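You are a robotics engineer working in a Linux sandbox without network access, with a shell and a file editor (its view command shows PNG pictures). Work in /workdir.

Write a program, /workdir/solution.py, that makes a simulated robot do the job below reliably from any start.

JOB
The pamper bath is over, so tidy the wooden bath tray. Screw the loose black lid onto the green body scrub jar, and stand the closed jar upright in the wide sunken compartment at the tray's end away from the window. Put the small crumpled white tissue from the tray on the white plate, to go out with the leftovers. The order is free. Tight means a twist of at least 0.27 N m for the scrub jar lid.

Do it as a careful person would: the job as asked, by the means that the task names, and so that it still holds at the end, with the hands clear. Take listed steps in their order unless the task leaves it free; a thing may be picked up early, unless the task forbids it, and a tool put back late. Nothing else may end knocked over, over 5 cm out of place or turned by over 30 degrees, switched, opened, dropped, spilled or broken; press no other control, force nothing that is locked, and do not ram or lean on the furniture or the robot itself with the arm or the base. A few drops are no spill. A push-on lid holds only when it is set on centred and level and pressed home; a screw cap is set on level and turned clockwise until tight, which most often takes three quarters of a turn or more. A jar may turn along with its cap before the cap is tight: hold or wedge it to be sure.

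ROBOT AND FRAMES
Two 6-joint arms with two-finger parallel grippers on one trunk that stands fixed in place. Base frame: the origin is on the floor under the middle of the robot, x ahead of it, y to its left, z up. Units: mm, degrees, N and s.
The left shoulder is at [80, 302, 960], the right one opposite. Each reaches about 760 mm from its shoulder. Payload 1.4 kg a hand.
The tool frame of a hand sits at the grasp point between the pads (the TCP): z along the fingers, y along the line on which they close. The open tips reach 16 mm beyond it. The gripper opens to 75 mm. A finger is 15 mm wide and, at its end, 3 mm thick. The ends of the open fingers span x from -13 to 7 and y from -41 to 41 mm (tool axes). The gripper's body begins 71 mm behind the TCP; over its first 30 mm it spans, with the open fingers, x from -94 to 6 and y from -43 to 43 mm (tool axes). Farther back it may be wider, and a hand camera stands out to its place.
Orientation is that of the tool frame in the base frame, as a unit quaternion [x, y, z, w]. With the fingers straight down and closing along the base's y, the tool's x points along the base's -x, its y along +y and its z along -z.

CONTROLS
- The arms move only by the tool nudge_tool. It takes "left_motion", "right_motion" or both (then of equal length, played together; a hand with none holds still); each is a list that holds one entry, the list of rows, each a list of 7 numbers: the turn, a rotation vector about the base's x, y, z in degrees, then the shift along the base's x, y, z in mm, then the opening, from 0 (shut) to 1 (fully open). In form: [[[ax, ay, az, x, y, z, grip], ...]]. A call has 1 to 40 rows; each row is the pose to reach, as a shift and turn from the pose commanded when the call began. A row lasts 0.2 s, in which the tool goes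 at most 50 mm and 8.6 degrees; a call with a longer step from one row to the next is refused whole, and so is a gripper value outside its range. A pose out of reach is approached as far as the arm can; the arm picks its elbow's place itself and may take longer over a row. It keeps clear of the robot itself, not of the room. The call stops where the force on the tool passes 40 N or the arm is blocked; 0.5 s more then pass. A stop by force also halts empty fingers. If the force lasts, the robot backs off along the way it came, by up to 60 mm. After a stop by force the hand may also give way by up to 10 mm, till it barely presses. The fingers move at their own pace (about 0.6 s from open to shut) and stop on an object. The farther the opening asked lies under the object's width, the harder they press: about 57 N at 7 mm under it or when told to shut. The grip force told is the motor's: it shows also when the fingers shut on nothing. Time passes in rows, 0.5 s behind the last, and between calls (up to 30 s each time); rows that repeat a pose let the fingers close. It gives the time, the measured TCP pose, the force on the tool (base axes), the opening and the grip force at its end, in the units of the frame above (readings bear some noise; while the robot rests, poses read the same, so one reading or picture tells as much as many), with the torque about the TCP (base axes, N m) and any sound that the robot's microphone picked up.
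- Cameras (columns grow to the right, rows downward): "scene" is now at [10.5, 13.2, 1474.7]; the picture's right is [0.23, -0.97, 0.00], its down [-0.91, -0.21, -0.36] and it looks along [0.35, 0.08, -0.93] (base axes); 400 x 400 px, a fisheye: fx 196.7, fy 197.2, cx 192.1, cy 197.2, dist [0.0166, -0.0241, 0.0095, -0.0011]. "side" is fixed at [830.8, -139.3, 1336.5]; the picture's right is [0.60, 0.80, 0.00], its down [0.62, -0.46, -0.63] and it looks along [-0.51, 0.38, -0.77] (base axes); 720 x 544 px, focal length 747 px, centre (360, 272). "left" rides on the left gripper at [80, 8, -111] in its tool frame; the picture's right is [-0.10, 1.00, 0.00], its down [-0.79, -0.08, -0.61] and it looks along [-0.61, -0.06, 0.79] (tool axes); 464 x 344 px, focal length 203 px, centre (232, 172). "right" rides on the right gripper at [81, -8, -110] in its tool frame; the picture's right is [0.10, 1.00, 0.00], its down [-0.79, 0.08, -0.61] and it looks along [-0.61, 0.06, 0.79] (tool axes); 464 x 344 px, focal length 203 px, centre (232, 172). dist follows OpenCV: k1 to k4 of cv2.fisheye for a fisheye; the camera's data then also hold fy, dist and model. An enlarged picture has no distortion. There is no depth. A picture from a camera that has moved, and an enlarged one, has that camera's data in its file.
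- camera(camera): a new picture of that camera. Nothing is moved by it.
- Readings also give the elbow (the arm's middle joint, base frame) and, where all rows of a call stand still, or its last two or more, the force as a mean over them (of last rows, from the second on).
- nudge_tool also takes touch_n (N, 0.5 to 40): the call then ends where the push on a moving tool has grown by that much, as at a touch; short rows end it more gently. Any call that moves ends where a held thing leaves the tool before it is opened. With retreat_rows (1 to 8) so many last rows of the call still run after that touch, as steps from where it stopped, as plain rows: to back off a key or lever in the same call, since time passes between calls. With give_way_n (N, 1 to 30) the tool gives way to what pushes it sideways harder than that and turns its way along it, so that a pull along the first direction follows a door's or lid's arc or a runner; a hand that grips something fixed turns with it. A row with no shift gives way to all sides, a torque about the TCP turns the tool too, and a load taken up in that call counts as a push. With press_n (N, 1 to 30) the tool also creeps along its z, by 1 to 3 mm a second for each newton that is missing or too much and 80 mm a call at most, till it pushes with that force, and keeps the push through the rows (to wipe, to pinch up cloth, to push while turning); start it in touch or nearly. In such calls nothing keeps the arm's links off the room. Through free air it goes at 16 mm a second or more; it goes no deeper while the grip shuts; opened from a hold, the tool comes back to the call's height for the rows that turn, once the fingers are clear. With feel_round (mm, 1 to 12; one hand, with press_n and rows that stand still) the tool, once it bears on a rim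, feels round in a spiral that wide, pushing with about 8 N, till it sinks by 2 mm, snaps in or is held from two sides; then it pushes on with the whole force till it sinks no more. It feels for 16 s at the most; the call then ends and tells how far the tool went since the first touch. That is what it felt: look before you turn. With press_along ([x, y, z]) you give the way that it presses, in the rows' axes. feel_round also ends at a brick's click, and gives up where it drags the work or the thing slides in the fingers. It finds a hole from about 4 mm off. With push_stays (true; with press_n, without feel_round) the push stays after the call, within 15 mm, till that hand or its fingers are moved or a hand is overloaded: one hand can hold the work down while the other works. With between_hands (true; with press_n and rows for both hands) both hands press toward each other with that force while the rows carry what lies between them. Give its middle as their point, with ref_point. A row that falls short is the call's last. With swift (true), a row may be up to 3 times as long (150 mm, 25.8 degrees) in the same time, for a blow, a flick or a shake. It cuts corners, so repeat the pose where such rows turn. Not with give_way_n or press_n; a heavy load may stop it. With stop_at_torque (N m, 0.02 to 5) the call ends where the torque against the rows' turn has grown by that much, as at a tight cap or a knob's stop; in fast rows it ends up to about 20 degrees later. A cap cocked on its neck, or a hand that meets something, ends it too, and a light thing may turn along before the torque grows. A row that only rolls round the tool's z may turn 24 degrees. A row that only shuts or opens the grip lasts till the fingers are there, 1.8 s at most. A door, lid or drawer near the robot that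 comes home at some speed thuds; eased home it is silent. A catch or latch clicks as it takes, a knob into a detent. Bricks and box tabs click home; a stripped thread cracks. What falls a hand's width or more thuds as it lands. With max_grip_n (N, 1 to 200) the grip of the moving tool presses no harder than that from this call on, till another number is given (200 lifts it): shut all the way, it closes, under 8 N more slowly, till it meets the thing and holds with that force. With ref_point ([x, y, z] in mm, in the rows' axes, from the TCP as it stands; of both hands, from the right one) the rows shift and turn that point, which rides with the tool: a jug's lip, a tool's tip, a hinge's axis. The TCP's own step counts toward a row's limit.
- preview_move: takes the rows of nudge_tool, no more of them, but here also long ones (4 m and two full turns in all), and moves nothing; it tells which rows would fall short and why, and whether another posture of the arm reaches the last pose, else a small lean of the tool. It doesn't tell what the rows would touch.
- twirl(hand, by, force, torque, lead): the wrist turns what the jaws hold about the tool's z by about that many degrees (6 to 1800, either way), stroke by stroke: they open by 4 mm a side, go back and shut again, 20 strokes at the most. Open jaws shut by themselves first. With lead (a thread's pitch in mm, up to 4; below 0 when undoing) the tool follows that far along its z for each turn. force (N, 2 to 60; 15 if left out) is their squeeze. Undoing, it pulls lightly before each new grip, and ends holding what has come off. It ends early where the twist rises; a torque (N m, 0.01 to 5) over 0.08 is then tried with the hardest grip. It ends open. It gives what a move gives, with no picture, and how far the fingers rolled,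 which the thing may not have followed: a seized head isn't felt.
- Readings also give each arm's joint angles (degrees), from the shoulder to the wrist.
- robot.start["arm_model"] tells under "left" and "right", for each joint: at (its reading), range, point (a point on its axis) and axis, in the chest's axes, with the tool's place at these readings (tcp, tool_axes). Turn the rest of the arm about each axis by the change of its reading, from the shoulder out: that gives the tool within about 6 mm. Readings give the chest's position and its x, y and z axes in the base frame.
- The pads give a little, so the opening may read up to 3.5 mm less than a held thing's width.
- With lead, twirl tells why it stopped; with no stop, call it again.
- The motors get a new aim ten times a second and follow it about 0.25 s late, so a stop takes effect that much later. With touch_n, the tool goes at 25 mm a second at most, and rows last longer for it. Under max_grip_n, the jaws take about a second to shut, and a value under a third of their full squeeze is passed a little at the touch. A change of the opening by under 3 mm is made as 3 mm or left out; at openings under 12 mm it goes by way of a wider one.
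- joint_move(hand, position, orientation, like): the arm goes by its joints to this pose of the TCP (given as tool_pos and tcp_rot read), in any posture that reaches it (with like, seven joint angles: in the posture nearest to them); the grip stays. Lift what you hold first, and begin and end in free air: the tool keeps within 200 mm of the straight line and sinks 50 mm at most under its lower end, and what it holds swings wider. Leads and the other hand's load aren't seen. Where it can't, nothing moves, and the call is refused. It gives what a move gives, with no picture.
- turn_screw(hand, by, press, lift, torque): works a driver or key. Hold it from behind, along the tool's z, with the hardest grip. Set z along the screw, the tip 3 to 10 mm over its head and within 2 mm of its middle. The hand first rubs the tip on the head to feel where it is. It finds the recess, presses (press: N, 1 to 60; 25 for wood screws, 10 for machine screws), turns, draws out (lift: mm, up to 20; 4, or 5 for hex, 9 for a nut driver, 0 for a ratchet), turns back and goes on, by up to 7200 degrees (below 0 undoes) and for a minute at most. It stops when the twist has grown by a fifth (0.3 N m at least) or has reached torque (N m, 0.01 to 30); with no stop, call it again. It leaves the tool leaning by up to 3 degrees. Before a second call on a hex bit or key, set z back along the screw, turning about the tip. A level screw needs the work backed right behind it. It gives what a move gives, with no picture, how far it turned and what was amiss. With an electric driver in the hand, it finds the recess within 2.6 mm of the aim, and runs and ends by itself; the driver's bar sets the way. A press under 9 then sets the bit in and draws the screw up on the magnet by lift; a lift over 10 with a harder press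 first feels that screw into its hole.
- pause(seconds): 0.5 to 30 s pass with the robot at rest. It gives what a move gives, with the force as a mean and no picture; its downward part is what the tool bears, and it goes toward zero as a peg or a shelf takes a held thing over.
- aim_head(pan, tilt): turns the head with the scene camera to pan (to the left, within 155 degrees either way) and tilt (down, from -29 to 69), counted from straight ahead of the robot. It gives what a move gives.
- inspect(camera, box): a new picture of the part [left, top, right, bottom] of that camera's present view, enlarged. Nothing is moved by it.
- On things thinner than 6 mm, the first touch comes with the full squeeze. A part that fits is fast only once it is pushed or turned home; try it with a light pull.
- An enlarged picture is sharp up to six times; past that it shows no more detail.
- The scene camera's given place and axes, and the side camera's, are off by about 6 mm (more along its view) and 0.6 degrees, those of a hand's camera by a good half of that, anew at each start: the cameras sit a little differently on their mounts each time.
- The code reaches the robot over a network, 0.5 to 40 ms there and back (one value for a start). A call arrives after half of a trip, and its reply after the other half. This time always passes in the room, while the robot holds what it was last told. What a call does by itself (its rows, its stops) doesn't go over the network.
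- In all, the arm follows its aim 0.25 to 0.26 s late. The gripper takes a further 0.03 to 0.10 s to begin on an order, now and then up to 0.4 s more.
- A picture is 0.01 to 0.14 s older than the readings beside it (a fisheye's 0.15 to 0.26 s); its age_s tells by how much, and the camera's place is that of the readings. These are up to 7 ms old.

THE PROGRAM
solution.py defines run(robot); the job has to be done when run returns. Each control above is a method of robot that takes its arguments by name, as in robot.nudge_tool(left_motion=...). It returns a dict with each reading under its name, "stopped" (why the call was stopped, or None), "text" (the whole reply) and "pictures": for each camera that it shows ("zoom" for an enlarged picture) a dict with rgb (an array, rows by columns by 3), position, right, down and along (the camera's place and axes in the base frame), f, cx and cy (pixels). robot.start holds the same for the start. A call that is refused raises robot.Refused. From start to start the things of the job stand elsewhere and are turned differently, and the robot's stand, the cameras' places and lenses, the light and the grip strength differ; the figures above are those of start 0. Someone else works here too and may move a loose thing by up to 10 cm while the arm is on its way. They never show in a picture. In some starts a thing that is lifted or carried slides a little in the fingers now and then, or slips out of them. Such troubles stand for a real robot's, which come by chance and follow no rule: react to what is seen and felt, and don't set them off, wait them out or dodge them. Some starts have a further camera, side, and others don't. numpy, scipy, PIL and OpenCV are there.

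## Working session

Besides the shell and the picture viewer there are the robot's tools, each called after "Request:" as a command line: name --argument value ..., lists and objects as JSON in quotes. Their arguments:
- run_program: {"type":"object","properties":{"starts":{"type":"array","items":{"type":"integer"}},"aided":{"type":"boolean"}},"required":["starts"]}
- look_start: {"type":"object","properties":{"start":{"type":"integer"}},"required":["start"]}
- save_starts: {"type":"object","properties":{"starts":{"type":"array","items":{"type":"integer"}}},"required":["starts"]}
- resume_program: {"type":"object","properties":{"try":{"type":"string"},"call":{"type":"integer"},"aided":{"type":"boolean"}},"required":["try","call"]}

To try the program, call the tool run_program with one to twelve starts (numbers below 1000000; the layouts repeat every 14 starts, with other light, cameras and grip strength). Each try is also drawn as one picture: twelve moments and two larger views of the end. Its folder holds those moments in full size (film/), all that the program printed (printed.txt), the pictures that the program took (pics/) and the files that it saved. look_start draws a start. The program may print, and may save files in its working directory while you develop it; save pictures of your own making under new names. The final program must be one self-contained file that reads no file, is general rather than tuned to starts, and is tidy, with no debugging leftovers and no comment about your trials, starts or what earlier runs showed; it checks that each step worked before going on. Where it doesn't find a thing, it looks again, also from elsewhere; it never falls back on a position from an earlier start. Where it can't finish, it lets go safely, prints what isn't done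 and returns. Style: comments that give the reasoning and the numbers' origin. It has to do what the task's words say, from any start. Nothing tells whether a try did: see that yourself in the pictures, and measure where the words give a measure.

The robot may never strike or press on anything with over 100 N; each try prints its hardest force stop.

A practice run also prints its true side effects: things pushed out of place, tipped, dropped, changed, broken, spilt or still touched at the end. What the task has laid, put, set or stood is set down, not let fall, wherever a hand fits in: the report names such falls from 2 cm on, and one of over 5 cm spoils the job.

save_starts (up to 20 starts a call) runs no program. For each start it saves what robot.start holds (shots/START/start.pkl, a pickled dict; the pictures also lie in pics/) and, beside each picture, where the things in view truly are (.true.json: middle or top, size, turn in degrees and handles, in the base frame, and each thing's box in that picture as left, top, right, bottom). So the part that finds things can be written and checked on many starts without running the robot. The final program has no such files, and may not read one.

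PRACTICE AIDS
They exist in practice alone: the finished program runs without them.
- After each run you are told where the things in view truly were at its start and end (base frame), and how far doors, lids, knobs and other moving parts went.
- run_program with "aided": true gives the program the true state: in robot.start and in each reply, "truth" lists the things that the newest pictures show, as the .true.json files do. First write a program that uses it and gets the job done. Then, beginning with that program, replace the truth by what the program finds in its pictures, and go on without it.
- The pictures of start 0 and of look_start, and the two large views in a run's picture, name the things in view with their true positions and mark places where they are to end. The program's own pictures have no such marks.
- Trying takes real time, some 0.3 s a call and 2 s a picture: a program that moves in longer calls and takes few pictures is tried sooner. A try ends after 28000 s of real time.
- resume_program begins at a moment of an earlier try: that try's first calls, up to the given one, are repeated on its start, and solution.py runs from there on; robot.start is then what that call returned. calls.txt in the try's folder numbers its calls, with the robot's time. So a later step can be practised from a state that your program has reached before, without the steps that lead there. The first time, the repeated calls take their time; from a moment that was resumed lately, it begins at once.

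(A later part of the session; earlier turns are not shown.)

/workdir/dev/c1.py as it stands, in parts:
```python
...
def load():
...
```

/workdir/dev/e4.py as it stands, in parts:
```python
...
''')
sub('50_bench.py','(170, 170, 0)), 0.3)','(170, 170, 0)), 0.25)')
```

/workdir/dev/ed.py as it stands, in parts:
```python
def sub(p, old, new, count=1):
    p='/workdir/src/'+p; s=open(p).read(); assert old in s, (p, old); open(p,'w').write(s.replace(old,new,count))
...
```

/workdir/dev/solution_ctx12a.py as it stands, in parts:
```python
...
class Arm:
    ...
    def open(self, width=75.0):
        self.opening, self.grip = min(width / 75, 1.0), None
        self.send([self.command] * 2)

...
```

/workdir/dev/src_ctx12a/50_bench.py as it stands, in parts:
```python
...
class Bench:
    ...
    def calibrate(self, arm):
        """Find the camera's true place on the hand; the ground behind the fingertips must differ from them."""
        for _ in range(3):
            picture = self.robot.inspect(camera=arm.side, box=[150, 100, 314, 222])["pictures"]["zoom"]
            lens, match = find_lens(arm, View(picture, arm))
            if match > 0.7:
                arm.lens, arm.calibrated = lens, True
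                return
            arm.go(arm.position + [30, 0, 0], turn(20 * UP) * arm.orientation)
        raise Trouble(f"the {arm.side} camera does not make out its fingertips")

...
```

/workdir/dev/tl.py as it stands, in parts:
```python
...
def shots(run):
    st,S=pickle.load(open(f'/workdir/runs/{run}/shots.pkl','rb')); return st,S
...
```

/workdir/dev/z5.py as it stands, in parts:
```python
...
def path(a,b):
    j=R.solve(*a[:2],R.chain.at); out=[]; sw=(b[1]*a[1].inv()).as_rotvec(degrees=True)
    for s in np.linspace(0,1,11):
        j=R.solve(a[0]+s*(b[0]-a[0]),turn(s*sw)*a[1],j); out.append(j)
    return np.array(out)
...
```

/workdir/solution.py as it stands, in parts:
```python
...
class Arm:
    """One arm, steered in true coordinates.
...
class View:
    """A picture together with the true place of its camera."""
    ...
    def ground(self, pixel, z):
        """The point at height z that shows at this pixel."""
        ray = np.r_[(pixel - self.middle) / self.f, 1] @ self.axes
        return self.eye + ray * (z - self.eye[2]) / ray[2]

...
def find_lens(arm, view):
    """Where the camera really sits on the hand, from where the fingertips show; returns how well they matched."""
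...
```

```bash
cd /workdir; cat src/10_head.py src/20_arm.py; cat dev/lib.py | head -60
```

```text
"""Tidy the bath tray: close the scrub jar, stand it in the end compartment, put the tissue on the plate.

The head finds the tray and the things on it roughly. The arms' readings are off by more than the job allows, so
before each step a hand's camera corrects them against the tray's rails and the plate, and then looks closely at the
thing to be handled. Things are found by laying their known outlines on the picture; a "match" is the share of such
an outline that lies on real edges, and each step asks for clearly more of it than clutter gives.

A step that goes wrong raises Trouble. The hands then put down what they hold, and the work goes on from what a new
look shows. Units are mm, degrees, N and N m, in the base frame unless said otherwise.
"""
import functools

import cv2
import numpy as np
from scipy.optimize import least_squares
from scipy.spatial.transform import Rotation

UP = np.array([0.0, 0.0, 1.0])


class Trouble(Exception):
    """A step did not work out."""


def level(heading):
    """Horizontal unit vector at this azimuth."""
    return np.array([np.cos(np.radians(heading)), np.sin(np.radians(heading)), 0.0])


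def azimuth(vector):
    """Degrees anticlockwise from straight ahead, as seen from above."""
    return np.degrees(np.arctan2(vector[1], vector[0]))


def turn(vector):
    """Rotation by a rotation vector in degrees."""
    return Rotation.from_rotvec(vector, degrees=True)


def tilting(axis, onto):
    """The least rotation that takes one direction onto another."""
    return Rotation.align_vectors([onto], [axis])[0]


def angle(axis, other=UP):
    """Degrees between two unit vectors."""
    return np.degrees(np.arccos(np.clip(axis @ other, -1, 1)))


def attitude(heading, lean):
    """Tool orientation with its camera facing `heading` and the fingers swung `lean` from straight down that way."""
    return turn(heading * UP) * turn([0, 180 - lean, 0])


def at_height(point, z):
    return np.array([point[0], point[1], z], float)


# ---------------------------------------------------------------- arms

JOINTS = [0, 1, 3, 4, 5, 6]                   # the model's third joint is fixed
WRIST_TO_TCP = np.array([45.0, 0.0, 200.0])   # from the model, in tool axes; an error of angle swings this lever
# The joints act as springs with friction. Both are measured from how far a joint's reading lies off its command:
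STIFFNESS = np.radians([80, 80, 80, 10, 10, 10])      # N m per degree, under a known load
PLAY = np.array([0.18, 0.75, 0.27, 0.25, 0.3, 0.3])   # degrees by which it trails while it moves


class Chain:
    """Kinematics of one arm, from the robot's own model."""

    def __init__(self, model, chest):
        self.at = np.array(model["at"])[JOINTS]
        self.limits = np.array(model["range"])[JOINTS]
        self.points = np.array(model["point"])[JOINTS] + chest
        axes = np.array(model["axis"])[JOINTS]
        self.axes = axes / np.linalg.norm(axes, axis=1)[:, None]
        self.tcp = np.array(model["tcp"]) + chest
        self.tool = Rotation.from_matrix(np.array(model["tool_axes"]).T)

    def forward(self, joints):
        """Tool position, orientation and Jacobian (per radian, in metres)."""
        rot, shift, points, axes = np.eye(3), np.zeros(3), [], []
        for point, axis, change in zip(self.points, self.axes, np.radians(joints - self.at)):
            points.append(rot @ point + shift)
            axes.append(rot @ axis)
            step = cv2.Rodrigues(axis * change)[0]
            shift = shift + rot @ (point - step @ point)
            rot = rot @ step
        tcp = rot @ self.tcp + shift
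        jacobian = np.hstack([np.cross(axes, tcp - np.array(points)) / 1000, axes]).T
        return tcp, Rotation.from_matrix(rot) * self.tool, jacobian

    def inverse(self, position, orientation, near):
        """The joints closest to `near` that reach the pose, or None."""
        joints = np.array(near, float)
        for _ in range(50):
            tcp, rot, jacobian = self.forward(joints)
            error = np.r_[(position - tcp) / 1000, (orientation * rot.inv()).as_rotvec()]
            if np.linalg.norm(error) < 1e-5:
                return joints
            step = np.linalg.solve(jacobian.T @ jacobian + 1e-6 * np.eye(6), jacobian.T @ error)
            joints += np.clip(np.degrees(step), -12, 12)
        return None

    def margin(self, joints):
        """Degrees left to the nearest joint limit."""
        if joints is None:
            return -np.inf
        return min((joints - self.limits[:, 0]).min(), (self.limits[:, 1] - joints).min())

    def comfort(self, joints):
        """The same for planning: with the elbow nearly straight the readings stray by centimetres, so that is out."""
        return -np.inf if joints is None else min(self.margin(joints), joints[2] - 38)

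    def clip(self, joints, spare):
        return np.clip(joints, self.limits[:, 0] + spare, self.limits[:, 1] - spare)

    def rows(self, start, path):
        """The path with joints put in between wherever a step is more than a row's 50 mm or 8.6 degrees."""
        rows = []
        for first, last in zip([start] + path, path):
            (here, frame, _), (there, goal, _) = self.forward(first), self.forward(last)
            share = max(np.linalg.norm(there - here) / 45, np.degrees((goal * frame.inv()).magnitude()) / 8.2)
            rows += list(np.linspace(first, last, 2 + int(share))[1:])
        return rows


def eased(steps):
    """Fractions of a way, at most 1 / steps apart, that start and end softly: the arm overshoots a sudden stop."""
    count = int(np.ceil(steps)) + 3
    speed = np.minimum(1, np.minimum(np.arange(count) + 0.5, count - np.arange(count) - 0.5) / 3)
    return np.cumsum(speed) / speed.sum()


class Arm:
    """One arm, steered in true coordinates.

    Its readings are off by some millimetres and degrees, which the hand's camera measures (`skew`, `offset`).
    Its joints trail their command by friction and load, so the command is led by just that much.
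    """

    def __init__(self, robot, side):
        self.robot, self.side, self.reply = robot, side, robot.start
        self.other = None             # the second arm
        self.chain = Chain(robot.start["arm_model"][side], np.array(robot.start["chest position"]))
        self.skew, self.offset = Rotation.identity(), np.zeros(3)
        self.lens = self.to_tool(robot.start["pictures"][side]["position"])
        self.calibrated = False
        self.opening = 1.0
        self.grip = None              # width of what the fingers hold
        self.command = self.joints()
        self.bias = np.zeros(6)       # steady lag of the joints
        self.load = 0.0               # weight that the hand carries
        self.push = np.zeros(3)       # force that the tool is made to exert

    def read(self, name):
        return np.array(self.reply[f"{self.side}_{name}"])

    @property
    def position(self):
        return self.read("tool_pos") + self.misreading(self.orientation)

    @property
    def orientation(self):
        return self.skew * Rotation.from_quat(self.read("tcp_rot"))

    @property
    def heading(self):
        return azimuth(self.orientation.apply([0, 1, 0])) - 90

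    def misreading(self, orientation):
        """How far the TCP truly lies from its reading when the tool is turned like this."""
        return self.offset + orientation.apply(WRIST_TO_TCP) - (self.skew.inv() * orientation).apply(WRIST_TO_TCP)

    def correct(self, rotation, shift):
        """Take note that the tool is truly turned and shifted by this much more than was thought."""
        position = self.position + shift
        self.skew = turn(rotation) * self.skew
        self.offset = self.offset + position - self.position

    def to_world(self, point):
        return self.position + self.orientation.apply(point)

    def to_tool(self, point):
        return self.orientation.inv().apply(point - self.position)

    def joints(self):
        """The present joint angles, worked out from the pose, which is read more finely."""
        angles = self.read("joint angles")[JOINTS]
        exact = self.chain.inverse(self.read("tool_pos"), Rotation.from_quat(self.read("tcp_rot")), angles)
        return angles if exact is None else exact

    def solve(self, position, orientation, near=None):
        """Joint readings at which the tool truly has this pose, or None."""
        near = self.joints() if near is None else near
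        return self.chain.inverse(position - self.misreading(orientation), self.skew.inv() * orientation, near)

    def bend(self, joints, force):
        """Degrees by which the joints give way when the tool exerts this force."""
        return self.chain.forward(joints)[2][:3].T @ force / STIFFNESS

    def send(self, commands, **options):
        """Play joint commands as rows, which count from the last command."""
        commands = self.chain.rows(self.command, commands)
        for first in range(0, len(commands), 40):
            origin, frame, _ = self.chain.forward(self.command)
            rows = []
            for self.command in commands[first:first + 40]:
                position, orientation, _ = self.chain.forward(self.command)
                rotation = (orientation * frame.inv()).as_rotvec(degrees=True)
                rows.append([float(x) for x in (*rotation, *(position - origin), self.opening)])
            self.reply = self.other.reply = self.robot.nudge_tool(**{f"{self.side}_motion": [rows]}, **options)
            lost = self.grip and self.read("grip_width") < 0.5 * self.grip
            if lost:
                self.grip, self.load = None, 0.0
            if self.reply["stopped"]:
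                for arm in (self, self.other):   # a stop makes the measured pose the command, for both arms
                    arm.command, arm.push = arm.joints(), np.zeros(3)
                raise Trouble(self.reply["stopped"])
            if "out of reach" in self.reply["text"]:   # the rest of the rows has then been left out
                self.command = self.joints() + self.bias
                raise Trouble(f"the {self.side} arm is in its own way")
            if lost:
                raise Trouble(f"the {self.side} hand has lost what it held")

    def track(self, path, push=0.0, touching=False):
        """Pass through the joint positions, one a row, while the downward push fades over to `push` newtons."""
        joints = self.joints()
        lag = self.command - joints - self.bias - self.bend(joints, self.push)
        play = np.clip(lag, -PLAY, PLAY)
        excess, commands, travel = lag - play, [], np.zeros(6)
        for i, ahead in enumerate(path):
            step, joints = ahead - joints, ahead
            # The lead swings over quickly when a joint reverses; `travel` is its way since then.
            play = np.clip(play + 8 * step, -PLAY, PLAY)
            travel = np.where(step * travel < 0, 0, travel) + step
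            share = min(1.0, (i + 1) / min(len(path), 5))
            force = self.push + ((self.load - push) * UP - self.push) * share
            lead = self.bias + play + excess * (1 - share) + self.bend(joints, force)
            commands.append(self.chain.clip(joints + lead, 0.3))
        self.push = (self.load - push) * UP
        self.send(commands + commands[-1:])
        if not push and not touching:
            # Only joints that were really sliding tell their steady lag; the others may just be stuck.
            bias = self.bias + (joints - self.joints()) * np.where(np.abs(travel) > 0.3, 0.6, 0.3)
            self.bias = np.clip(bias, -2.5, 2.5)
            self.command = self.command - (bias - self.bias)   # no joint lags by more, so the command was misjudged

    def follow(self, poses, slack=1.0, **options):
        """The same for poses; a joint that should pass its limit by up to `slack` degrees just stays there."""
        path = [self.joints()]
        for position, orientation in poses:
            path.append(self.solve(position, orientation, path[-1]))
            if self.chain.margin(path[-1]) < -slack or np.abs(path[-1] - path[-2]).max() > 25:
                raise Trouble(f"the {self.side} arm does not reach {position.round()}")
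        self.track([self.chain.clip(joints, 1.0) for joints in path[1:]], **options)

    def glide(self, position, orientation):
        """Go to a pose with all joints turning evenly, on a curve that bends no joint further than its ends do."""
        start, end = self.joints(), self.solve(position, orientation, self.chain.at)
        if self.chain.margin(end) < 0:
            raise Trouble(f"the {self.side} arm does not reach {position.round()}")
        self.track([start + share * (end - start) for share in eased(np.abs(end - start).max() / 8)])

    def go(self, position, orientation=None, speed=30.0, **options):
        """Go straight to a pose, at up to `speed` mm a row."""
        start, frame = self.position, self.orientation
        way = np.asarray(position) - start
        swing = np.zeros(3) if orientation is None else (orientation * frame.inv()).as_rotvec(degrees=True)
        steps = max(np.linalg.norm(way) / speed, np.linalg.norm(swing) / 6.5)
        self.follow([(start + way * s, turn(swing * s) * frame) for s in eased(steps)], **options)

    def sweep(self, pivot, axis, degrees, pace=6.0, **options):
        """Turn the tool about the axis through `pivot`, by `pace` degrees a row."""
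        arm, frame = self.position - pivot, self.orientation
        swings = [turn(degrees * share * axis) for share in eased(abs(degrees) / pace)]
        self.follow([(pivot + swing.apply(arm), swing * frame) for swing in swings], **options)

    def sweep_room(self, pivot, axis, way):
        """How far the joints let the tool turn about that axis; `way` is 1 for anticlockwise, -1 for clockwise."""
        joints, arm, frame = self.joints(), self.position - pivot, self.orientation
        for degrees in range(0, 360, 3):
            swing = turn(way * (degrees + 3) * axis)
            joints = self.solve(pivot + swing.apply(arm), swing * frame, joints)
            if self.chain.comfort(joints) < 2.5:
                break
        return degrees

    def twist(self, pivot, axis):
        """Torque on the tool about the axis through `pivot`."""
        return (self.read("ft_torque") + np.cross(self.position - pivot, self.read("ft_force")) / 1000) @ axis

    def settle(self, position, orientation=None, within=1.5, speed=8.0, tries=4):
        """Go to a pose in free air and correct until the reading agrees; returns what error is left."""
        orientation = self.orientation if orientation is None else orientation
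        for _ in range(tries):
            self.go(position, orientation, speed)
            if np.linalg.norm(self.position - position) < within:
                break
        return np.linalg.norm(self.position - position)

    def grasp(self, least, most, thing, firmly=True):
        """Shut the fingers, which must stop at a width that fits the thing."""
        self.opening = 0.0
        # Under 8 N they close slowly; a knock would run through the tray and upset the fruit in the glass.
        self.send([self.command] * 2, max_grip_n=6)
        if firmly:
            self.send([self.command] * 2, max_grip_n=200)
        if not least < self.read("grip_width") < most:
            raise Trouble(f"the {self.side} hand missed the {thing}")
        self.grip = self.read("grip_width")

    def open(self, width=75.0):
        self.opening, self.grip = min(width / 75, 1.0), None
        self.send([self.command] * 2)

    def release(self, width=75.0):
        """Open the hand without its jumping up as the weight leaves it."""
        self.load = 0.0
        self.go(self.position, touching=True)
        self.open(width)

    def set_down(self):
        """Lower what the hand holds in short steps until something bears it; the soft arm then pushes with some 4 N."""
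        for _ in range(15):
            height = self.position[2]
            self.go(self.position - 8 * UP, speed=4, touching=True)
            if height - self.position[2] < 3:
                break

    def back_off(self, distance):
        """Draw the hand back along its fingers."""
        self.go(self.to_world([0, 0, -distance]), speed=6, slack=20)
import numpy as np, cv2, os, pickle
from scipy.spatial.transform import Rotation as Rot
np.set_printoptions(precision=1,suppress=True,linewidth=160)
def tool_R(heading, lean=0.0):
    """heading: azimuth of -tool x; lean: tool z swung toward the heading"""
    return Rot.from_euler('z',heading,degrees=True)*Rot.from_euler('y',180-lean,degrees=True)
class Arm:
    def __init__(s,robot,hand):
        s.r=robot; s.h=hand; s.last=robot.start; s.grip=1.0 if s.last[hand+'_grip_force']<10 else 0.0
    def __getitem__(s,k): return np.array(s.last[s.h+'_'+k])
    @property
    def p(s): return s['tool_pos']
    @property
    def R(s): return Rot.from_quat(s['tcp_rot'])
    def rows(s,rows,**k):
        s.last=s.r.nudge_tool(**{s.h+'_motion':[[list(map(float,r)) for r in rows]]},**k); s.grip=rows[-1][6]; return s.last
    def by(s,d=(0,0,0),rv=(0,0,0),grip=None,step=30,astep=7,hold=0,**k):
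        d=np.array(d,float); rv=np.array(rv,float); g=s.grip if grip is None else grip
        n=max(1,int(np.ceil(max(np.linalg.norm(d)/step,np.linalg.norm(rv)/astep))))
        rows=[[*(rv*i/n),*(d*i/n),g] for i in range(1,n+1)]
        return s.rows(rows+[rows[-1]]*hold,**k)
    def to(s,p,R=None,**k):
        rv=(0,0,0) if R is None else (R*s.R.inv()).as_rotvec(degrees=True)
        return s.by(np.array(p)-s.p,rv,**k)
    def show(s,tag=''):
        print(tag,'t',s.last['time_s'],'p',s.p,'eul',(s.R*tool_R(0).inv()).as_rotvec(degrees=True),'F',s['ft_force'],'T',s['ft_torque'].tolist(),'w',s['grip_width'],s['grip_force'],'q',s['joint angles'],s.last['stopped'] or '')
def tr(rep,*names):
    for t in rep.get('truth',[]):
        if any(n in t['name'] for n in names): print('    ',t['name'],t.get('centre'),t.get('yaw'),t.get('tilt'),t.get('foot_top_z'),{k:v for k,v in t.items() if k not in('name','centre','yaw','tilt','foot_top_z','size','top')} or '')
S2=np.sqrt(.5)
def T0(u,v,z): return np.array([589.8+S2*(u+v),320.8+S2*(v-u),z])
COR=Rot.from_rotvec([1.3,-3.6,1.5],degrees=True).inv()
def settle(A,p,R,tol=0.8,n=4,**k):
    for i in range(n):
        A.to(p,R,**k)
        if np.linalg.norm(A.p-p)<tol: break
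def zoom_at(robot,P,half=45,cam='side'):
    p=robot.start['pictures'][cam] if 'pictures' in robot.start and cam in robot.start['pictures'] else robot.camera(camera=cam)['pictures'][cam]
    c=np.array([p['right'],p['down'],p['along']])@(np.array(P)-p['position']); u,v=c[:2]/c[2]*p['f']+[p['cx'],p['cy']]
    return robot.inspect(camera=cam,box=[int(u-half*1.32),int(v-half),int(u+half*1.32),int(v+half)])
class Kin:
    J=[0,1,3,4,5,6]
    def __init__(s,m,chest=(0,0,960.1)):
        s.at=np.array(m['at'])[s.J]; s.pt=np.array(m['point'])[s.J]+chest; s.ax=np.array(m['axis'])[s.J]; s.ax/=np.linalg.norm(s.ax,axis=1)[:,None]
        s.tcp=np.array(m['tcp'])+chest; s.R0=Rot.from_matrix(np.array(m['tool_axes']).T); s.rng=np.array(m['range'])[s.J]
    def fk(s,q):
        R=np.eye(3); t=np.zeros(3); P=[];A=[]
        for p,a,d in zip(s.pt,s.ax,np.radians(q-s.at)):
            P.append(R@p+t); A.append(R@a); r=Rot.from_rotvec(a*d).as_matrix(); t=t+R@(p-r@p); R=R@r
        p=R@s.tcp+t; A=np.array(A)
        return p,Rot.from_matrix(R)*s.R0,np.vstack([np.cross(A,p-np.array(P)).T/1000,A.T])
    def ik(s,p,R,q):
        q=np.array(q,float)
        for i in range(60):
            a,B,J=s.fk(q); e=np.r_[(p-a)/1000,(R*B.inv()).as_rotvec()]
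            if np.linalg.norm(e)<1e-6: break
            q+=np.clip(np.degrees(np.linalg.solve(J.T@J+1e-6*np.eye(6),J.T@e)),-15,15)
        return q,np.linalg.norm(e)
def get(rep,n):
    for t in rep.get('truth',[]):
```

```bash
cd /workdir; for d in runs/06[023]_start* runs/075_start* runs/088_start* runs/090_start*; do n=$(awk '/aim_head/{exit} /inspect/{c++} END{print c}' $d/calls.txt); echo -n "$(basename $d):$n "; done; echo; grep -ln "find_lens" dev/*.py; ls runs/090_start84; cat runs/090_start84/pics/003_zoom.json
```

```text
060_start7000:2 060_start7001:2 060_start7002:2 060_start7003:2 060_start7004:3 060_start7005:2 060_start7006:2 062_start7007:2 062_start7008:2 062_start7009:2 062_start7010:2 062_start7011:2 062_start7012:2 062_start7013:3 063_start7014:3 063_start7015:2 063_start7016:2 063_start7017:2 063_start7018:3 063_start7019:2 063_start7020:2 075_start7021:2 075_start7022:2 075_start7023:2 075_start7024:2 075_start7025:2 075_start7026:2 075_start7027:2 088_start64:3 088_start65:2 088_start66:3 088_start67:4 088_start68:3 088_start70:2 090_start84:5 090_start87:3 090_start91:2 090_start94:3 090_start95:2 090_start96:2 090_start97:3 
dev/solution_ctx11a.py
dev/solution_ctx12a.py
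dev/t4.py
dev/t5.py
calls.txt
film
film.png
pics
printed.txt
shots.pkl
solution.py
trace.pkl
{"position": [210.0, 343.9, 994.1], "right": [0.1078, 0.9942, -0.0076], "down": [0.7953, -0.0816, 0.6006], "along": [0.5965, -0.0708, -0.7995], "f": 572.9, "cx": 232.0, "cy": 203.0, "age_s": 0.025}
```

```bash
cd /workdir; cat dev/t5.py; python3 - <<'E'
import pickle
s=pickle.load(open('runs/090_start84/shots.pkl','rb'))
print(type(s), len(s))
x=s[0] if isinstance(s,list) else list(s.items())[0]
print(type(x), x.keys() if hasattr(x,'keys') else [type(i) for i in x])
E
cat dev/dbg.py
```

```text
from t4 import *
ALL=[]
for s in STARTS:
    st,log,T,c=loadlog(s); tray=Tray(c-402*level(45),45); plate=at_height(c+[-17,-48,0],PLATE_RIM)
    A=Arm(FakeRobot(st),'left'); A.reply=log['lid'][0]; A.lens,m=find_lens(A,View(log['lid'][1][1],A))
    for tag in ('over','tip','jar','comp','comp2','lid','touch','tissue0'):
        A.skew,A.offset=Rotation.identity(),np.zeros(3)
        A.reply=log[tag][0]; v=View(log[tag][1][0],A)
        for part in hand_shape(A.read('grip_width')): v.hide(A.to_world(part))
        x,m,ol=register(A,v,tray,plate,True)
        if s in(34,7,0): print(s,tag,x[:3],x[3:6],f'{m:.2f}',A.read('joint angles')[JOINTS],A.to_tool(log[tag][1][0]['position']),A.read('ft_force'),A.read('ft_torque'))
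        ALL.append((s,tag,x,m,A.lens))
pickle.dump(ALL,open('reg.pkl','wb'))
<class 'tuple'> 2


# ================= development only =================
import os, pickle, sys, traceback
np.set_printoptions(precision=1, suppress=True, linewidth=200)
def stack(): return [f.name for f in traceback.extract_stack()[:-2] if f.name not in ('<lambda>', 'drive', 'run', '<module>', '_run_module_as_main', '_run_code', 'main', 'tried', 'attempt', '_run', 'run_path')]
class Spy:
    def __init__(s, robot, inject):
        s.r, s.start, s.Refused, s.n, s.truth, s.inject = robot, robot.start, robot.Refused, 0, {}, list(inject)
        s.note(robot.start)
    def note(s, rep):
        for t in rep.get('truth') or []: s.truth[t['name']] = t
    def slip(s, kw, who):
        """dev injection: (names in the stack, how many such calls to pass, share of the rows, opening)"""
        if not s.inject or 'left_motion' not in kw: return None
        names, skip, share, mode = s.inject[0]
        if not all(n in who for n in names): return None
        if skip: s.inject[0] = (names, skip - 1, share, mode); return None
        s.inject.pop(0); rows = kw['left_motion'][0]; k = max(1, int(len(rows) * share))
        print('   INJECT', names, share, mode)
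        s.r.nudge_tool(left_motion=[rows[:k]]); s.r.nudge_tool(left_motion=[[[0] * 6 + [1.0]] * 2]); s.n += 2
        if mode == 'up': s.r.nudge_tool(left_motion=[[[0, 0, 0, 0, 0, z, 1.0] for z in (3, 8, 14, 20, 25)]]); s.n += 1
        rep = s.r.nudge_tool(left_motion=[[[0] * 6 + [0.0]] * 2]); rep['stopped'] = 'injected: the held thing left the tool'
        return rep
    def __getattr__(s, name):
        if name.startswith('__'): raise AttributeError(name)
        f = getattr(s.r, name)
        def call(**kw):
            who = stack()[-8:]
            rep = s.slip(kw, who) or f(**kw); s.n += 1; s.note(rep); s.last = rep
            if 'left_tool_pos' in rep: TRACE.append(dict(n=s.n, name=name, who=who, kw={k: v for k, v in kw.items() if 'motion' not in k}, truth={t['name']: t for t in rep.get('truth') or []}, tool=BENCH and (BENCH.left.skew, BENCH.left.offset), **{k: v for k, v in rep.items() if k not in ('pictures', 'truth')}))
            if rep.get('stopped'): print('   STOP', s.n, '>'.join(who), rep['stopped'][:90])
            for line in rep['text'].split('\n'):
                if any(w in line.lower() for w in ('sound', 'heard', 'thud', 'click', 'crack', 'slid', 'slip')): print('   TEXT', s.n, line[:200])
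            return rep
        return call
SPY = None; BENCH = None; SHOTS = []; TRACE = []
def true_tray():
    c = np.array(SPY.truth["bath tray's end compartment"]['top']); k = round((c[0] - 368) / 35.36)
    return Tray(np.array([589.8 + 35.36 * k, 320.8 - 35.36 * k, 0]) - 402.8 * level(45), 45)
def tru(name):
    t = SPY.truth.get(name)
    return 'n/a' if not t or "bath tray's end compartment" not in SPY.truth else f"{true_tray().local(np.array(t['centre']))} t{t['tilt']}"
def loc(p): return None if p is None or BENCH.tray is None else BENCH.tray.local(p)
def armtxt(A): return f"{A.side[0].upper()} {loc(A.position)} h{A.heading:.0f} w{A.read('grip_width'):.1f}"
_init = Bench.__init__
def init(self, robot):
    global BENCH
    _init(self, robot); BENCH = self
Bench.__init__ = init
_look = Bench.seen
def seen(self, arm, picture):
    v = _look(self, arm, picture)
    if not SHOTS or SHOTS[-1]['picture'] is not picture:
        who = [w for w in stack() if w not in ('look', 'register', 'close_up', 'work', 'close_jar')]
        SHOTS.append(dict(picture=picture, n=SPY.n, where=who[-1], who=who))
        print(f"  [{len(SHOTS)-1}] c{SPY.n} {'>'.join(who[-2:])}", armtxt(arm), *(('| tis', tru('crumpled tissue'), 'plate', tru('snack plate')) if {'take', 'put'} & set(who) else ('| jar', tru('body scrub jar'), 'lid', tru('scrub jar lid'))))
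    SHOTS[-1].update(arm={k: x for k, x in arm.__dict__.items() if k not in ('robot', 'reply', 'chain', 'other')}, reply={k: x for k, x in arm.reply.items() if k != 'pictures'}, truth=dict(SPY.truth), bench={k: x for k, x in self.__dict__.items() if k in ('plate', 'jar', 'lid', 'tissue', 'glass')}, tray=(self.tray.end, self.tray.heading))
    return v
Bench.seen = seen
_cor = Arm.correct
def correct(self, r, s):
    _cor(self, r, s)
    if np.any(r): print('     corr', r, s, f"m{sys._getframe(1).f_locals.get('match', 0):.2f}")
Arm.correct = correct
def wrapfind(name):
    f = globals()[name]
    def g(*a, **k):
        r = f(*a, **k); caller = sys._getframe(1).f_code.co_name
        if BENCH.tray is not None and not caller.startswith(('find_', 'fit_')):
            if not isinstance(r, tuple): print('     ' + name, f'{r:.2f}')
            elif not isinstance(r[0], tuple): print('     ' + name, loc(r[0]), f'{r[1]:.2f}')
            elif caller.startswith(('see_held', 'hold_jar')): print('     ' + name, 'dev', BENCH.tray.axes @ (r[0][0] - a[1]), (BENCH.tray.axes @ (r[0][1] - a[2]) * 57)[:2], f'{r[1]:.2f}')
            else: print('     ' + name, loc(r[0][0]), (BENCH.tray.axes @ r[0][1] * 57)[:2], f'{r[1]:.2f}')
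        return r
    globals()[name] = g
for _n in 'find_mouth fit_lying_lid fit_raised_lid find_tissue find_wrapper fit_label fit_closed_jar find_jar tissue_on_plate find_plate find_lid'.split(): wrapfind(_n)
_tw = Arm.twist
def twist(self, p, a):
    r = _tw(self, p, a)
    print(f'{r:.2f}', end=' ' if self.side == 'left' else f' h{BENCH.left.heading:.0f} | ')
    return r
Arm.twist = twist
_run = run
def drive(robot, inject=()):
    global SPY
    SPY = Spy(robot, inject)
    try: _run(SPY)
    except Exception: print('CRASH', traceback.format_exc()[-900:])
    print('END call', SPY.n, 't', SPY.last.get('time_s'))
    pickle.dump((SPY.start, SHOTS), open('shots.pkl', 'wb')); pickle.dump(TRACE, open('trace.pkl', 'wb'))
    print(' ' * 2500)Traceback (most recent call last):
  File "<stdin>", line 4, in <module>
AttributeError: 'tuple' object has no attribute 'items'
```

```bash
cd /workdir; ./build; cd dev; cat > h1.py <<'E'
import sys, glob, pickle, json, numpy as np, cv2
sys.path.insert(0,'..')
from solution import *
np.set_printoptions(precision=1,suppress=True)
class R:
    def __init__(s,st): s.start=st
for d in sorted(sum([glob.glob(f'../runs/{r}_start*') for r in sys.argv[1:]],[])):
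    try: st,_=pickle.load(open(d+'/shots.pkl','rb')); tr=pickle.load(open(d+'/trace.pkl','rb'))
    except Exception as e: continue
    calls=[l.split() for l in open(d+'/calls.txt')]
    idx=[]
    for c in calls:
        if c[-1]=='aim_head': break
        if c[-1]=='inspect': idx.append(int(c[0]))
    pics=sorted(glob.glob(d+'/pics/*_zoom.png'))[:len(idx)]
    out=[]
    for k,(n,p) in enumerate(zip(idx,pics)):
        pic=json.load(open(p[:-3]+'json')); pic['rgb']=cv2.imread(p)[...,::-1]
        rep=dict(st)
        for t in tr:
            if t['n']<=n: rep.update({a:b for a,b in t.items() if a.startswith(('left_','right_'))})
        side=min(('left','right'),key=lambda s: np.linalg.norm(np.array(rep[s+'_tool_pos'])-pic['position']))
        A=Arm(R(st),side); A.reply=rep
        lens,m=find_lens(A,View(pic,A))
        out.append(f'{side[0]} {m:.2f} {lens-A.lens}')
    print(d[8:], ' | '.join(out))
E
python3 h1.py 088 090 064 065 057 042 052
```

```text
1713 solution.py
042_start10 r 0.85 [ 6.4 -1.1 -3.4] | l 0.58 [ 7.6 -2.5 -4.2] | l 0.77 [1.8 0.1 5. ]
042_start12 r 0.87 [1.6 3.5 3.4] | l 0.73 [-2.   1.1  0.1]
042_start13 r 0.87 [3.9 1.9 1.8] | l 0.79 [-1.8  1.1 -3.5]
042_start14 r 0.89 [ 2.9 -0.2 -2.4] | l 0.76 [-1.1  1.2  0.6]
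042_start15 r 0.85 [-2.5  1.5 -2.8] | l 0.78 [-1.8  0.1  3.6]
042_start16 r 0.89 [ 3.  -0.6 -0.8] | l 0.84 [ 0.4  3.9 -4.9]
042_start17 r 0.84 [-3.9  1.6  4.9] | l 0.74 [ 5.2  1.2 -5.2]
042_start18 r 0.84 [-0.4 -0.7 -3.1] | l 0.72 [-2.9 -3.6  2.1]
042_start19 r 0.91 [ 4.8  2.5 -3.8] | l 0.71 [ 1.1 -1.  -0.2] | l 0.80 [ 0.6 -1.   0.2]
042_start20 r 0.77 [-5.8  4.8  7.9] | l 0.80 [-2.5 -3.  -1.8]
042_start21 r 0.86 [0.4 1.6 0. ] | l 0.71 [-2.   2.9 -1.6]
042_start23 r 0.87 [-1.2 -3.4 -0.8] | l 0.57 [ 6.2  0.5 -6. ] | l 0.77 [ 6.   0.5 -5.4]
052_start37 r 0.84 [-3.9  1.2  1.5] | l 0.75 [-1.8  2.   6.2]
052_start38 r 0.83 [-1.6 -2.5 -1.2] | l 0.77 [ 5.6  4.6 -5.2]
052_start39 r 0.84 [-2.1 -0.9  0.1] | l 0.76 [ 1.6 -1.8 -3. ]
052_start40 r 0.85 [0.2 0.  3.1] | l 0.70 [0.9 0.  2.1]
052_start41 r 0.89 [ 4.8  0.4 -1.5] | l 0.81 [ 1.1 -0.2 -3.8]
052_start42 r 0.87 [0.2 0.2 0.4] | l 0.81 [ 2.4 -2.  -2.8]
052_start43 r 0.89 [ 2.6  0.6 -0.9] | l 0.71 [-3.5  2.6 -1.4]
052_start44 r 0.88 [0.1 1.4 0.4] | l 0.73 [-0.4 -0.4 -1.5]
057_start33 r 0.67 [-0.4 -0.1  0.2] | r 0.84 [-0.2 -0.2  0.1]
064_start50 r 0.87 [ 1.5 -2.3 -0.9] | l 0.73 [-1.6  0.1  0.2]
064_start51 r 0.87 [-0.1 -0.6 -1.4] | l 0.54 [ 3.  -4.8 -9.4] | l 0.81 [-2.5 -2.4  0.1]
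064_start52 r 0.86 [ 1.4 -5.2 -0.8] | l 0.71 [ 3.8  3.  -4.9]
064_start53 r 0.89 [ 3.  -2.1  0.6] | l 0.65 [-3.2  0.5  3.2] | l 0.75 [-3.4  0.6  3.1]
064_start54 r 0.79 [-3.   2.  -2.2] | l 0.76 [ 0.9 -0.6 -1.1]
064_start55 r 0.89 [ 3.2 -1.1 -0.9] | l 0.80 [ 6.5  0.9 -3. ]
065_start50 r 0.87 [ 1.5 -2.3 -0.9] | l 0.73 [-1.6  0.1  0.2]
065_start52 r 0.86 [ 1.4 -5.2 -0.8] | l 0.71 [ 3.8  3.  -4.9]
065_start54 r 0.79 [-3.   2.  -2.2] | l 0.77 [ 0.9 -0.8 -1.1]
065_start56 r 0.91 [ 2.1  2.8 -4.2] | l 0.73 [ 3.5  1.9 -2.2]
065_start57 r 0.85 [-3.2 -2.2  1.2] | l 0.79 [ 0.6  3.5 -2.6]
088_start64 r 0.85 [ 1.2 -2.  -3.6] | l 0.64 [ 4.2  0.2 -4.4] | l 0.81 [ 4.   0.4 -4.8]
088_start65 r 0.84 [ 6.6 -0.6 -6.5] | l 0.84 [-0.1 -4.1 -6. ]
088_start66 r 0.81 [-4.5 -4.6  2.2] | l 0.62 [ 4.   4.1 -6.4] | l 0.79 [ 3.5  4.4 -5.9]
088_start67 r 0.85 [-2.6 -0.2 -1.1] | l 0.69 [-3.9  2.   1.2] | l 0.67 [-3.6  1.8  1.4] | l 0.70 [-3.8  1.6  1.1]
088_start68 r 0.83 [-1.9 -1.2 -4.9] | l 0.67 [2.  0.5 2.1] | l 0.73 [2.4 1.  2.4]
088_start70 r 0.90 [ 5.4 -1.4  0.1] | l 0.77 [-3.  -2.9 -1.2]
090_start84 r 0.87 [-0.2  2.1  0.4] | l 0.70 [-0.9  0.2  5. ] | l 0.70 [-0.9  0.4  5.2] | l 0.69 [-0.9  0.   5.2] | l 0.75 [-1.   0.2  5. ]
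090_start87 r 0.88 [ 4.5 -0.8  0.9] | l 0.66 [-1.  -3.5 -2.1] | l 0.78 [-0.8 -3.6 -1.5]
090_start91 r 0.84 [0.4 3.8 6.5] | l 0.78 [ 1.2 -2.2 -0.4]
090_start94 r 0.89 [ 4.6  1.1 -1.8] | l 0.70 [-2.4  0.8  0.5] | l 0.81 [-2.4  1.   0.5]
090_start95 r 0.93 [ 3.8  3.9 -6. ] | l 0.76 [ 5.1  7.2 -2.4]
090_start96 r 0.91 [ 5.   2.9 -3.6] | l 0.70 [-1.6 -0.9  3. ]
090_start97 r 0.85 [-0.8  2.2  1.1] | l 0.67 [ 0.2  0.1 -2.4] | l 0.74 [ 0.   0.  -2.2]
```

```bash
cd /workdir/dev; python3 - <<'E'
from ed import *
sub('50_bench.py', '''differ from them."""
        for _ in range(3):
''', '''differ from them."""
        before = np.inf
        for _ in range(3):
''')
sub('50_bench.py', '''            if match > 0.7:
                arm.lens, arm.calibrated = lens, True
                return
''', '''            # A faint outline will do if it shows at the same place against another ground.
            if match > 0.7 or np.linalg.norm(lens - before) < 1:
                arm.lens, arm.calibrated = lens, True
                return
            before = lens
''')
E
cd ..; ./build; awk 'length>120' solution.py; grep -n "def calibrate" -A16 solution.py; cp solution.py dev/solution_ctx13a.py; rm -rf dev/src_ctx13a; cp -r src dev/src_ctx13a; python3 -c "import solution"; grep -n "truth\|pickle\|open(\"" solution.py
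```

```text
1716 solution.py
977:    def calibrate(self, arm):
978-        """Find the camera's true place on the hand; the ground behind the fingertips must differ from them."""
979-        before = np.inf
980-        for _ in range(3):
981-            picture = self.robot.inspect(camera=arm.side, box=[150, 100, 314, 222])["pictures"]["zoom"]
982-            lens, match = find_lens(arm, View(picture, arm))
983-            # A faint outline will do if it shows at the same place against another ground.
984-            if match > 0.7 or np.linalg.norm(lens - before) < 1:
985-                arm.lens, arm.calibrated = lens, True
986-                return
987-            before = lens
988-            arm.go(arm.position + [30, 0, 0], turn(20 * UP) * arm.orientation)
989-        raise Trouble(f"the {arm.side} camera does not make out its fingertips")
990-
991-    def register(self, arm, hidden=(), needed=True):
992-        """Correct the arm's readings by laying the outlines of tray and plate on its picture, which is returned.
993-
```

Request:
run_program --starts '[7028,7029,7030,7031,7032,7033,7034]' --aided false

```text
start 7028: the program ran to its end; ended at 258 s after 142 calls; force stops 0; side effects: none; picture: runs/091_start7028/film.png
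truly, at the start (base frame, mm): body scrub jar middle [399.0, 214.0, 629.0], turned -152.0 degrees; bath tray's end compartment top [368.0, 99.0, 570.0], turned -45.0 degrees; crumpled tissue middle [594.0, 436.0, 604.0], turned -15.0 degrees; snack plate middle [573.0, 273.0, 598.0], turned -45.0 degrees; scrub jar lid middle [481.0, 141.0, 595.0], turned -45.0 degrees; crumpled wrapper middle [560.0, 399.0, 599.0], turned -35.0 degrees; orange slice middle [651.0, 404.0, 733.0], turned -52.0 degrees; wine glass middle [662.0, 416.0, 697.0], turned -45.0 degrees; lime slice middle [662.0, 416.0, 721.0], turned -50.0 degrees; cheese slice middle [606.0, 235.0, 606.0], turned -33.0 degrees; cheese slice middle [605.0, 236.0, 602.0], turned -38.0 degrees; chocolate bar middle [621.0, 306.0, 604.0], turned -56.0 degrees; orange slice middle [672.0, 426.0, 722.0], turned -44.0 degrees; bath tray middle [590.0, 321.0, 580.0], turned -45.0 degrees
truly, at the end (base frame, mm): body scrub jar middle [374.0, 94.0, 611.0], turned 116.0 degrees; bath tray's end compartment top [368.0, 99.0, 570.0], turned -45.0 degrees; crumpled tissue middle [559.0, 277.0, 609.0], turned 2.0 degrees; snack plate middle [573.0, 273.0, 598.0], turned -45.0 degrees; crumpled wrapper middle [560.0, 399.0, 599.0], turned -35.0 degrees; orange slice middle [651.0, 404.0, 733.0], turned -52.0 degrees; scrub jar lid middle [374.0, 94.0, 648.0], turned -44.0 degrees; wine glass middle [662.0, 416.0, 697.0], turned -45.0 degrees
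truly, parts that move: wire book rest turns from 0 (shut) to 35 (open) degrees: -0 at the start, -0 to -0 on the way, -0 at the end
The lid is tight: the turning hand reads 0.60 N m, the holding hand 0.36.
Done: closing the scrub jar and standing it in the end compartment.
Done: putting the tissue on the plate.

start 7029: the program ran to its end; ended at 265 s after 145 calls; force stops 0; side effects: none; picture: runs/091_start7029/film.png
truly, at the start (base frame, mm): body scrub jar middle [399.0, 194.0, 629.0], turned -128.0 degrees; bath tray's end compartment top [368.0, 99.0, 570.0], turned -45.0 degrees; crumpled tissue middle [594.0, 436.0, 604.0], turned -15.0 degrees; snack plate middle [573.0, 273.0, 598.0], turned -45.0 degrees; orange slice middle [651.0, 404.0, 733.0], turned -52.0 degrees; wine glass middle [662.0, 416.0, 697.0], turned -45.0 degrees; lime slice middle [662.0, 416.0, 721.0], turned -50.0 degrees; crumpled wrapper middle [560.0, 399.0, 599.0], turned -35.0 degrees; orange slice middle [672.0, 426.0, 722.0], turned -44.0 degrees; scrub jar lid middle [481.0, 141.0, 595.0], turned -45.0 degrees; chocolate bar middle [621.0, 306.0, 604.0], turned -56.0 degrees; bath tray middle [590.0, 321.0, 580.0], turned -45.0 degrees; cheese slice middle [606.0, 235.0, 606.0], turned -33.0 degrees; cheese slice middle [605.0, 236.0, 602.0], turned -38.0 degrees
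truly, at the end (base frame, mm): body scrub jar middle [367.0, 101.0, 611.0], turned 141.0 degrees; bath tray's end compartment top [368.0, 99.0, 570.0], turned -45.0 degrees; crumpled tissue middle [553.0, 279.0, 609.0], turned -22.0 degrees; snack plate middle [573.0, 273.0, 598.0], turned -45.0 degrees; crumpled wrapper middle [560.0, 399.0, 599.0], turned -35.0 degrees; orange slice middle [651.0, 404.0, 733.0], turned -52.0 degrees; wine glass middle [662.0, 416.0, 697.0], turned -45.0 degrees; lime slice middle [662.0, 416.0, 721.0], turned -50.0 degrees
truly, parts that move: wire book rest turns from 0 (shut) to 35 (open) degrees: -0 at the start, -0 to -0 on the way, -0 at the end
The lid is tight: the turning hand reads 0.64 N m, the holding hand 0.42.
Done: closing the scrub jar and standing it in the end compartment.
Done: putting the tissue on the plate.

start 7030: the program ran to its end; ended at 258 s after 143 calls; force stops 0; side effects: none; picture: runs/091_start7030/film.png
truly, at the start (base frame, mm): body scrub jar middle [387.0, 204.0, 629.0], turned 30.0 degrees; bath tray's end compartment top [368.0, 99.0, 570.0], turned -45.0 degrees; crumpled tissue middle [594.0, 436.0, 604.0], turned -15.0 degrees; snack plate middle [573.0, 273.0, 598.0], turned -45.0 degrees; scrub jar lid middle [481.0, 141.0, 595.0], turned -45.0 degrees; orange slice middle [651.0, 404.0, 733.0], turned -52.0 degrees; crumpled wrapper middle [560.0, 399.0, 599.0], turned -35.0 degrees; wine glass middle [662.0, 416.0, 697.0], turned -45.0 degrees; lime slice middle [662.0, 416.0, 721.0], turned -50.0 degrees; orange slice middle [672.0, 426.0, 722.0], turned -44.0 degrees; chocolate bar middle [621.0, 306.0, 604.0], turned -56.0 degrees; bath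 tray middle [590.0, 321.0, 580.0], turned -45.0 degrees; cheese slice middle [606.0, 235.0, 606.0], turned -33.0 degrees; cheese slice middle [605.0, 236.0, 602.0], turned -38.0 degrees
truly, at the end (base frame, mm): body scrub jar middle [369.0, 101.0, 611.0], turned -57.0 degrees; bath tray's end compartment top [368.0, 99.0, 570.0], turned -45.0 degrees; crumpled tissue middle [556.0, 279.0, 609.0], turned -1.0 degrees; snack plate middle [573.0, 273.0, 598.0], turned -45.0 degrees; crumpled wrapper middle [560.0, 399.0, 599.0], turned -35.0 degrees; orange slice middle [651.0, 404.0, 733.0], turned -52.0 degrees; wine glass middle [662.0, 416.0, 697.0], turned -45.0 degrees; lime slice middle [662.0, 416.0, 721.0], turned -50.0 degrees
truly, parts that move: wire book rest turns from 0 (shut) to 35 (open) degrees: -0 at the start, -0 to -0 on the way, -0 at the end
The lid is tight: the turning hand reads 0.82 N m, the holding hand 0.60.
Done: closing the scrub jar and standing it in the end compartment.
Done: putting the tissue on the plate.

start 7031: the program ran to its end; ended at 258 s after 140 calls; force stops 0; side effects: none; picture: runs/091_start7031/film.png
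truly, at the start (base frame, mm): body scrub jar middle [448.0, 166.0, 629.0], turned -51.0 degrees; bath tray's end compartment top [403.0, 64.0, 570.0], turned -45.0 degrees; crumpled tissue middle [629.0, 400.0, 604.0], turned -15.0 degrees; snack plate middle [608.0, 238.0, 598.0], turned -45.0 degrees; scrub jar lid middle [516.0, 106.0, 595.0], turned -45.0 degrees; orange slice middle [687.0, 369.0, 733.0], turned -52.0 degrees; crumpled wrapper middle [595.0, 363.0, 599.0], turned -35.0 degrees; wine glass middle [697.0, 380.0, 697.0], turned -45.0 degrees; lime slice middle [698.0, 381.0, 721.0], turned -50.0 degrees; orange slice middle [708.0, 390.0, 722.0], turned -44.0 degrees; chocolate bar middle [656.0, 270.0, 604.0], turned -56.0 degrees; cheese slice middle [642.0, 200.0, 606.0], turned -33.0 degrees; bath tray middle [625.0, 286.0, 580.0], turned -45.0 degrees; cheese slice middle [640.0, 201.0, 602.0], turned -38.0 degrees
truly, at the end (base frame, mm): body scrub jar middle [409.0, 60.0, 611.0], turned -146.0 degrees; bath tray's end compartment top [403.0, 64.0, 570.0], turned -45.0 degrees; crumpled tissue middle [585.0, 244.0, 609.0], turned 0.0 degrees; snack plate middle [608.0, 238.0, 598.0], turned -45.0 degrees; scrub jar lid middle [409.0, 60.0, 648.0], turned -44.0 degrees
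truly, parts that move: wire book rest turns from 0 (shut) to 35 (open) degrees: -0 at the start, -0 to -0 on the way, -0 at the end
The lid is tight: the turning hand reads 0.60 N m, the holding hand 0.43.
Done: closing the scrub jar and standing it in the end compartment.
Done: putting the tissue on the plate.

start 7032: the program ran to its end; ended at 265 s after 145 calls; force stops 0; side effects: none; picture: runs/091_start7032/film.png
truly, at the start (base frame, mm): body scrub jar middle [424.0, 167.0, 629.0], turned -65.0 degrees; bath tray's end compartment top [403.0, 64.0, 570.0], turned -45.0 degrees; crumpled tissue middle [629.0, 400.0, 604.0], turned -15.0 degrees; snack plate middle [608.0, 238.0, 598.0], turned -45.0 degrees; orange slice middle [686.0, 369.0, 733.0], turned -51.0 degrees; wine glass middle [697.0, 381.0, 697.0], turned -45.0 degrees; lime slice middle [698.0, 381.0, 721.0], turned -50.0 degrees; orange slice middle [708.0, 390.0, 722.0], turned -44.0 degrees; crumpled wrapper middle [595.0, 364.0, 599.0], turned -35.0 degrees; scrub jar lid middle [516.0, 106.0, 595.0], turned -45.0 degrees; chocolate bar middle [656.0, 271.0, 604.0], turned -56.0 degrees; bath tray middle [625.0, 286.0, 580.0], turned -45.0 degrees; cheese slice middle [642.0, 200.0, 606.0], turned -33.0 degrees; cheese slice middle [640.0, 201.0, 602.0], turned -38.0 degrees
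truly, at the end (base frame, mm): body scrub jar middle [410.0, 63.0, 611.0], turned -159.0 degrees; bath tray's end compartment top [403.0, 64.0, 570.0], turned -45.0 degrees; crumpled tissue middle [596.0, 246.0, 609.0], turned -5.0 degrees; snack plate middle [608.0, 238.0, 598.0], turned -45.0 degrees; scrub jar lid middle [410.0, 63.0, 648.0], turned -42.0 degrees
truly, parts that move: wire book rest turns from 0 (shut) to 35 (open) degrees: -0 at the start, -0 to -0 on the way, -0 at the end
The lid is tight: the turning hand reads 0.62 N m, the holding hand 0.43.
Done: closing the scrub jar and standing it in the end compartment.
Done: putting the tissue on the plate.

start 7033: the program ran to its end; ended at 267 s after 142 calls; force stops 0; side effects: lime slice was pushed out of place; picture: runs/091_start7033/film.png
truly, at the start (base frame, mm): body scrub jar middle [466.0, 151.0, 629.0], turned 169.0 degrees; bath tray's end compartment top [438.0, 28.0, 570.0], turned -45.0 degrees; crumpled tissue middle [665.0, 365.0, 604.0], turned -15.0 degrees; snack plate middle [643.0, 202.0, 598.0], turned -45.0 degrees; crumpled wrapper middle [631.0, 328.0, 599.0], turned -35.0 degrees; scrub jar lid middle [552.0, 71.0, 595.0], turned -45.0 degrees; orange slice middle [722.0, 334.0, 733.0], turned -52.0 degrees; wine glass middle [733.0, 345.0, 697.0], turned -45.0 degrees; lime slice middle [733.0, 346.0, 721.0], turned -50.0 degrees; orange slice middle [743.0, 355.0, 722.0], turned -44.0 degrees; chocolate bar middle [691.0, 235.0, 604.0], turned -56.0 degrees; bath tray middle [660.0, 250.0, 580.0], turned -45.0 degrees; cheese slice middle [677.0, 165.0, 606.0], turned -33.0 degrees; cheese slice middle [675.0, 165.0, 602.0],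 turned -38.0 degrees
truly, at the end (base frame, mm): body scrub jar middle [445.0, 25.0, 611.0], turned 73.0 degrees; bath tray's end compartment top [438.0, 28.0, 570.0], turned -45.0 degrees; crumpled tissue middle [637.0, 207.0, 609.0], turned -11.0 degrees; snack plate middle [644.0, 202.0, 598.0], turned -45.0 degrees; scrub jar lid middle [445.0, 25.0, 648.0], turned -45.0 degrees
truly, parts that move: wire book rest turns from 0 (shut) to 35 (open) degrees: -0 at the start, -0 to -0 on the way, -0 at the end
The lid is tight: the turning hand reads 0.66 N m, the holding hand 0.45.
Done: closing the scrub jar and standing it in the end compartment.
Done: putting the tissue on the plate.

start 7034: the program ran to its end; ended at 314 s after 171 calls; force stops 0; side effects: none; picture: runs/091_start7034/film.png
truly, at the start (base frame, mm): body scrub jar middle [486.0, 141.0, 629.0], turned 140.0 degrees; bath tray's end compartment top [438.0, 28.0, 570.0], turned -45.0 degrees; crumpled tissue middle [665.0, 365.0, 604.0], turned -15.0 degrees; snack plate middle [643.0, 202.0, 598.0], turned -45.0 degrees; scrub jar lid middle [552.0, 71.0, 595.0], turned -45.0 degrees; crumpled wrapper middle [631.0, 328.0, 599.0], turned -35.0 degrees; orange slice middle [722.0, 334.0, 733.0], turned -52.0 degrees; wine glass middle [733.0, 345.0, 697.0], turned -45.0 degrees; lime slice middle [733.0, 346.0, 721.0], turned -50.0 degrees; cheese slice middle [677.0, 165.0, 606.0], turned -33.0 degrees; cheese slice middle [675.0, 165.0, 602.0], turned -38.0 degrees; chocolate bar middle [691.0, 235.0, 604.0], turned -56.0 degrees; bath tray middle [660.0, 250.0, 580.0], turned -45.0 degrees; orange slice middle [743.0, 355.0, 722.0], turned -44.0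 degrees
truly, at the end (base frame, mm): body scrub jar middle [446.0, 23.0, 611.0], turned 42.0 degrees; bath tray's end compartment top [438.0, 28.0, 570.0], turned -45.0 degrees; crumpled tissue middle [633.0, 206.0, 609.0], turned -4.0 degrees; snack plate middle [644.0, 202.0, 598.0], turned -45.0 degrees; scrub jar lid middle [446.0, 23.0, 648.0], turned -45.0 degrees
truly, parts that move: wire book rest turns from 0 (shut) to 35 (open) degrees: -0 at the start, -0 to -0 on the way, -0 at the end
Trouble: stopped in row 7 (left hand): the held thing left the tool; the commanded pose is now the measured one.
The lid is tight: the turning hand reads 0.64 N m, the holding hand 0.46.
Done: closing the scrub jar and standing it in the end compartment.
Done: putting the tissue on the plate.
```

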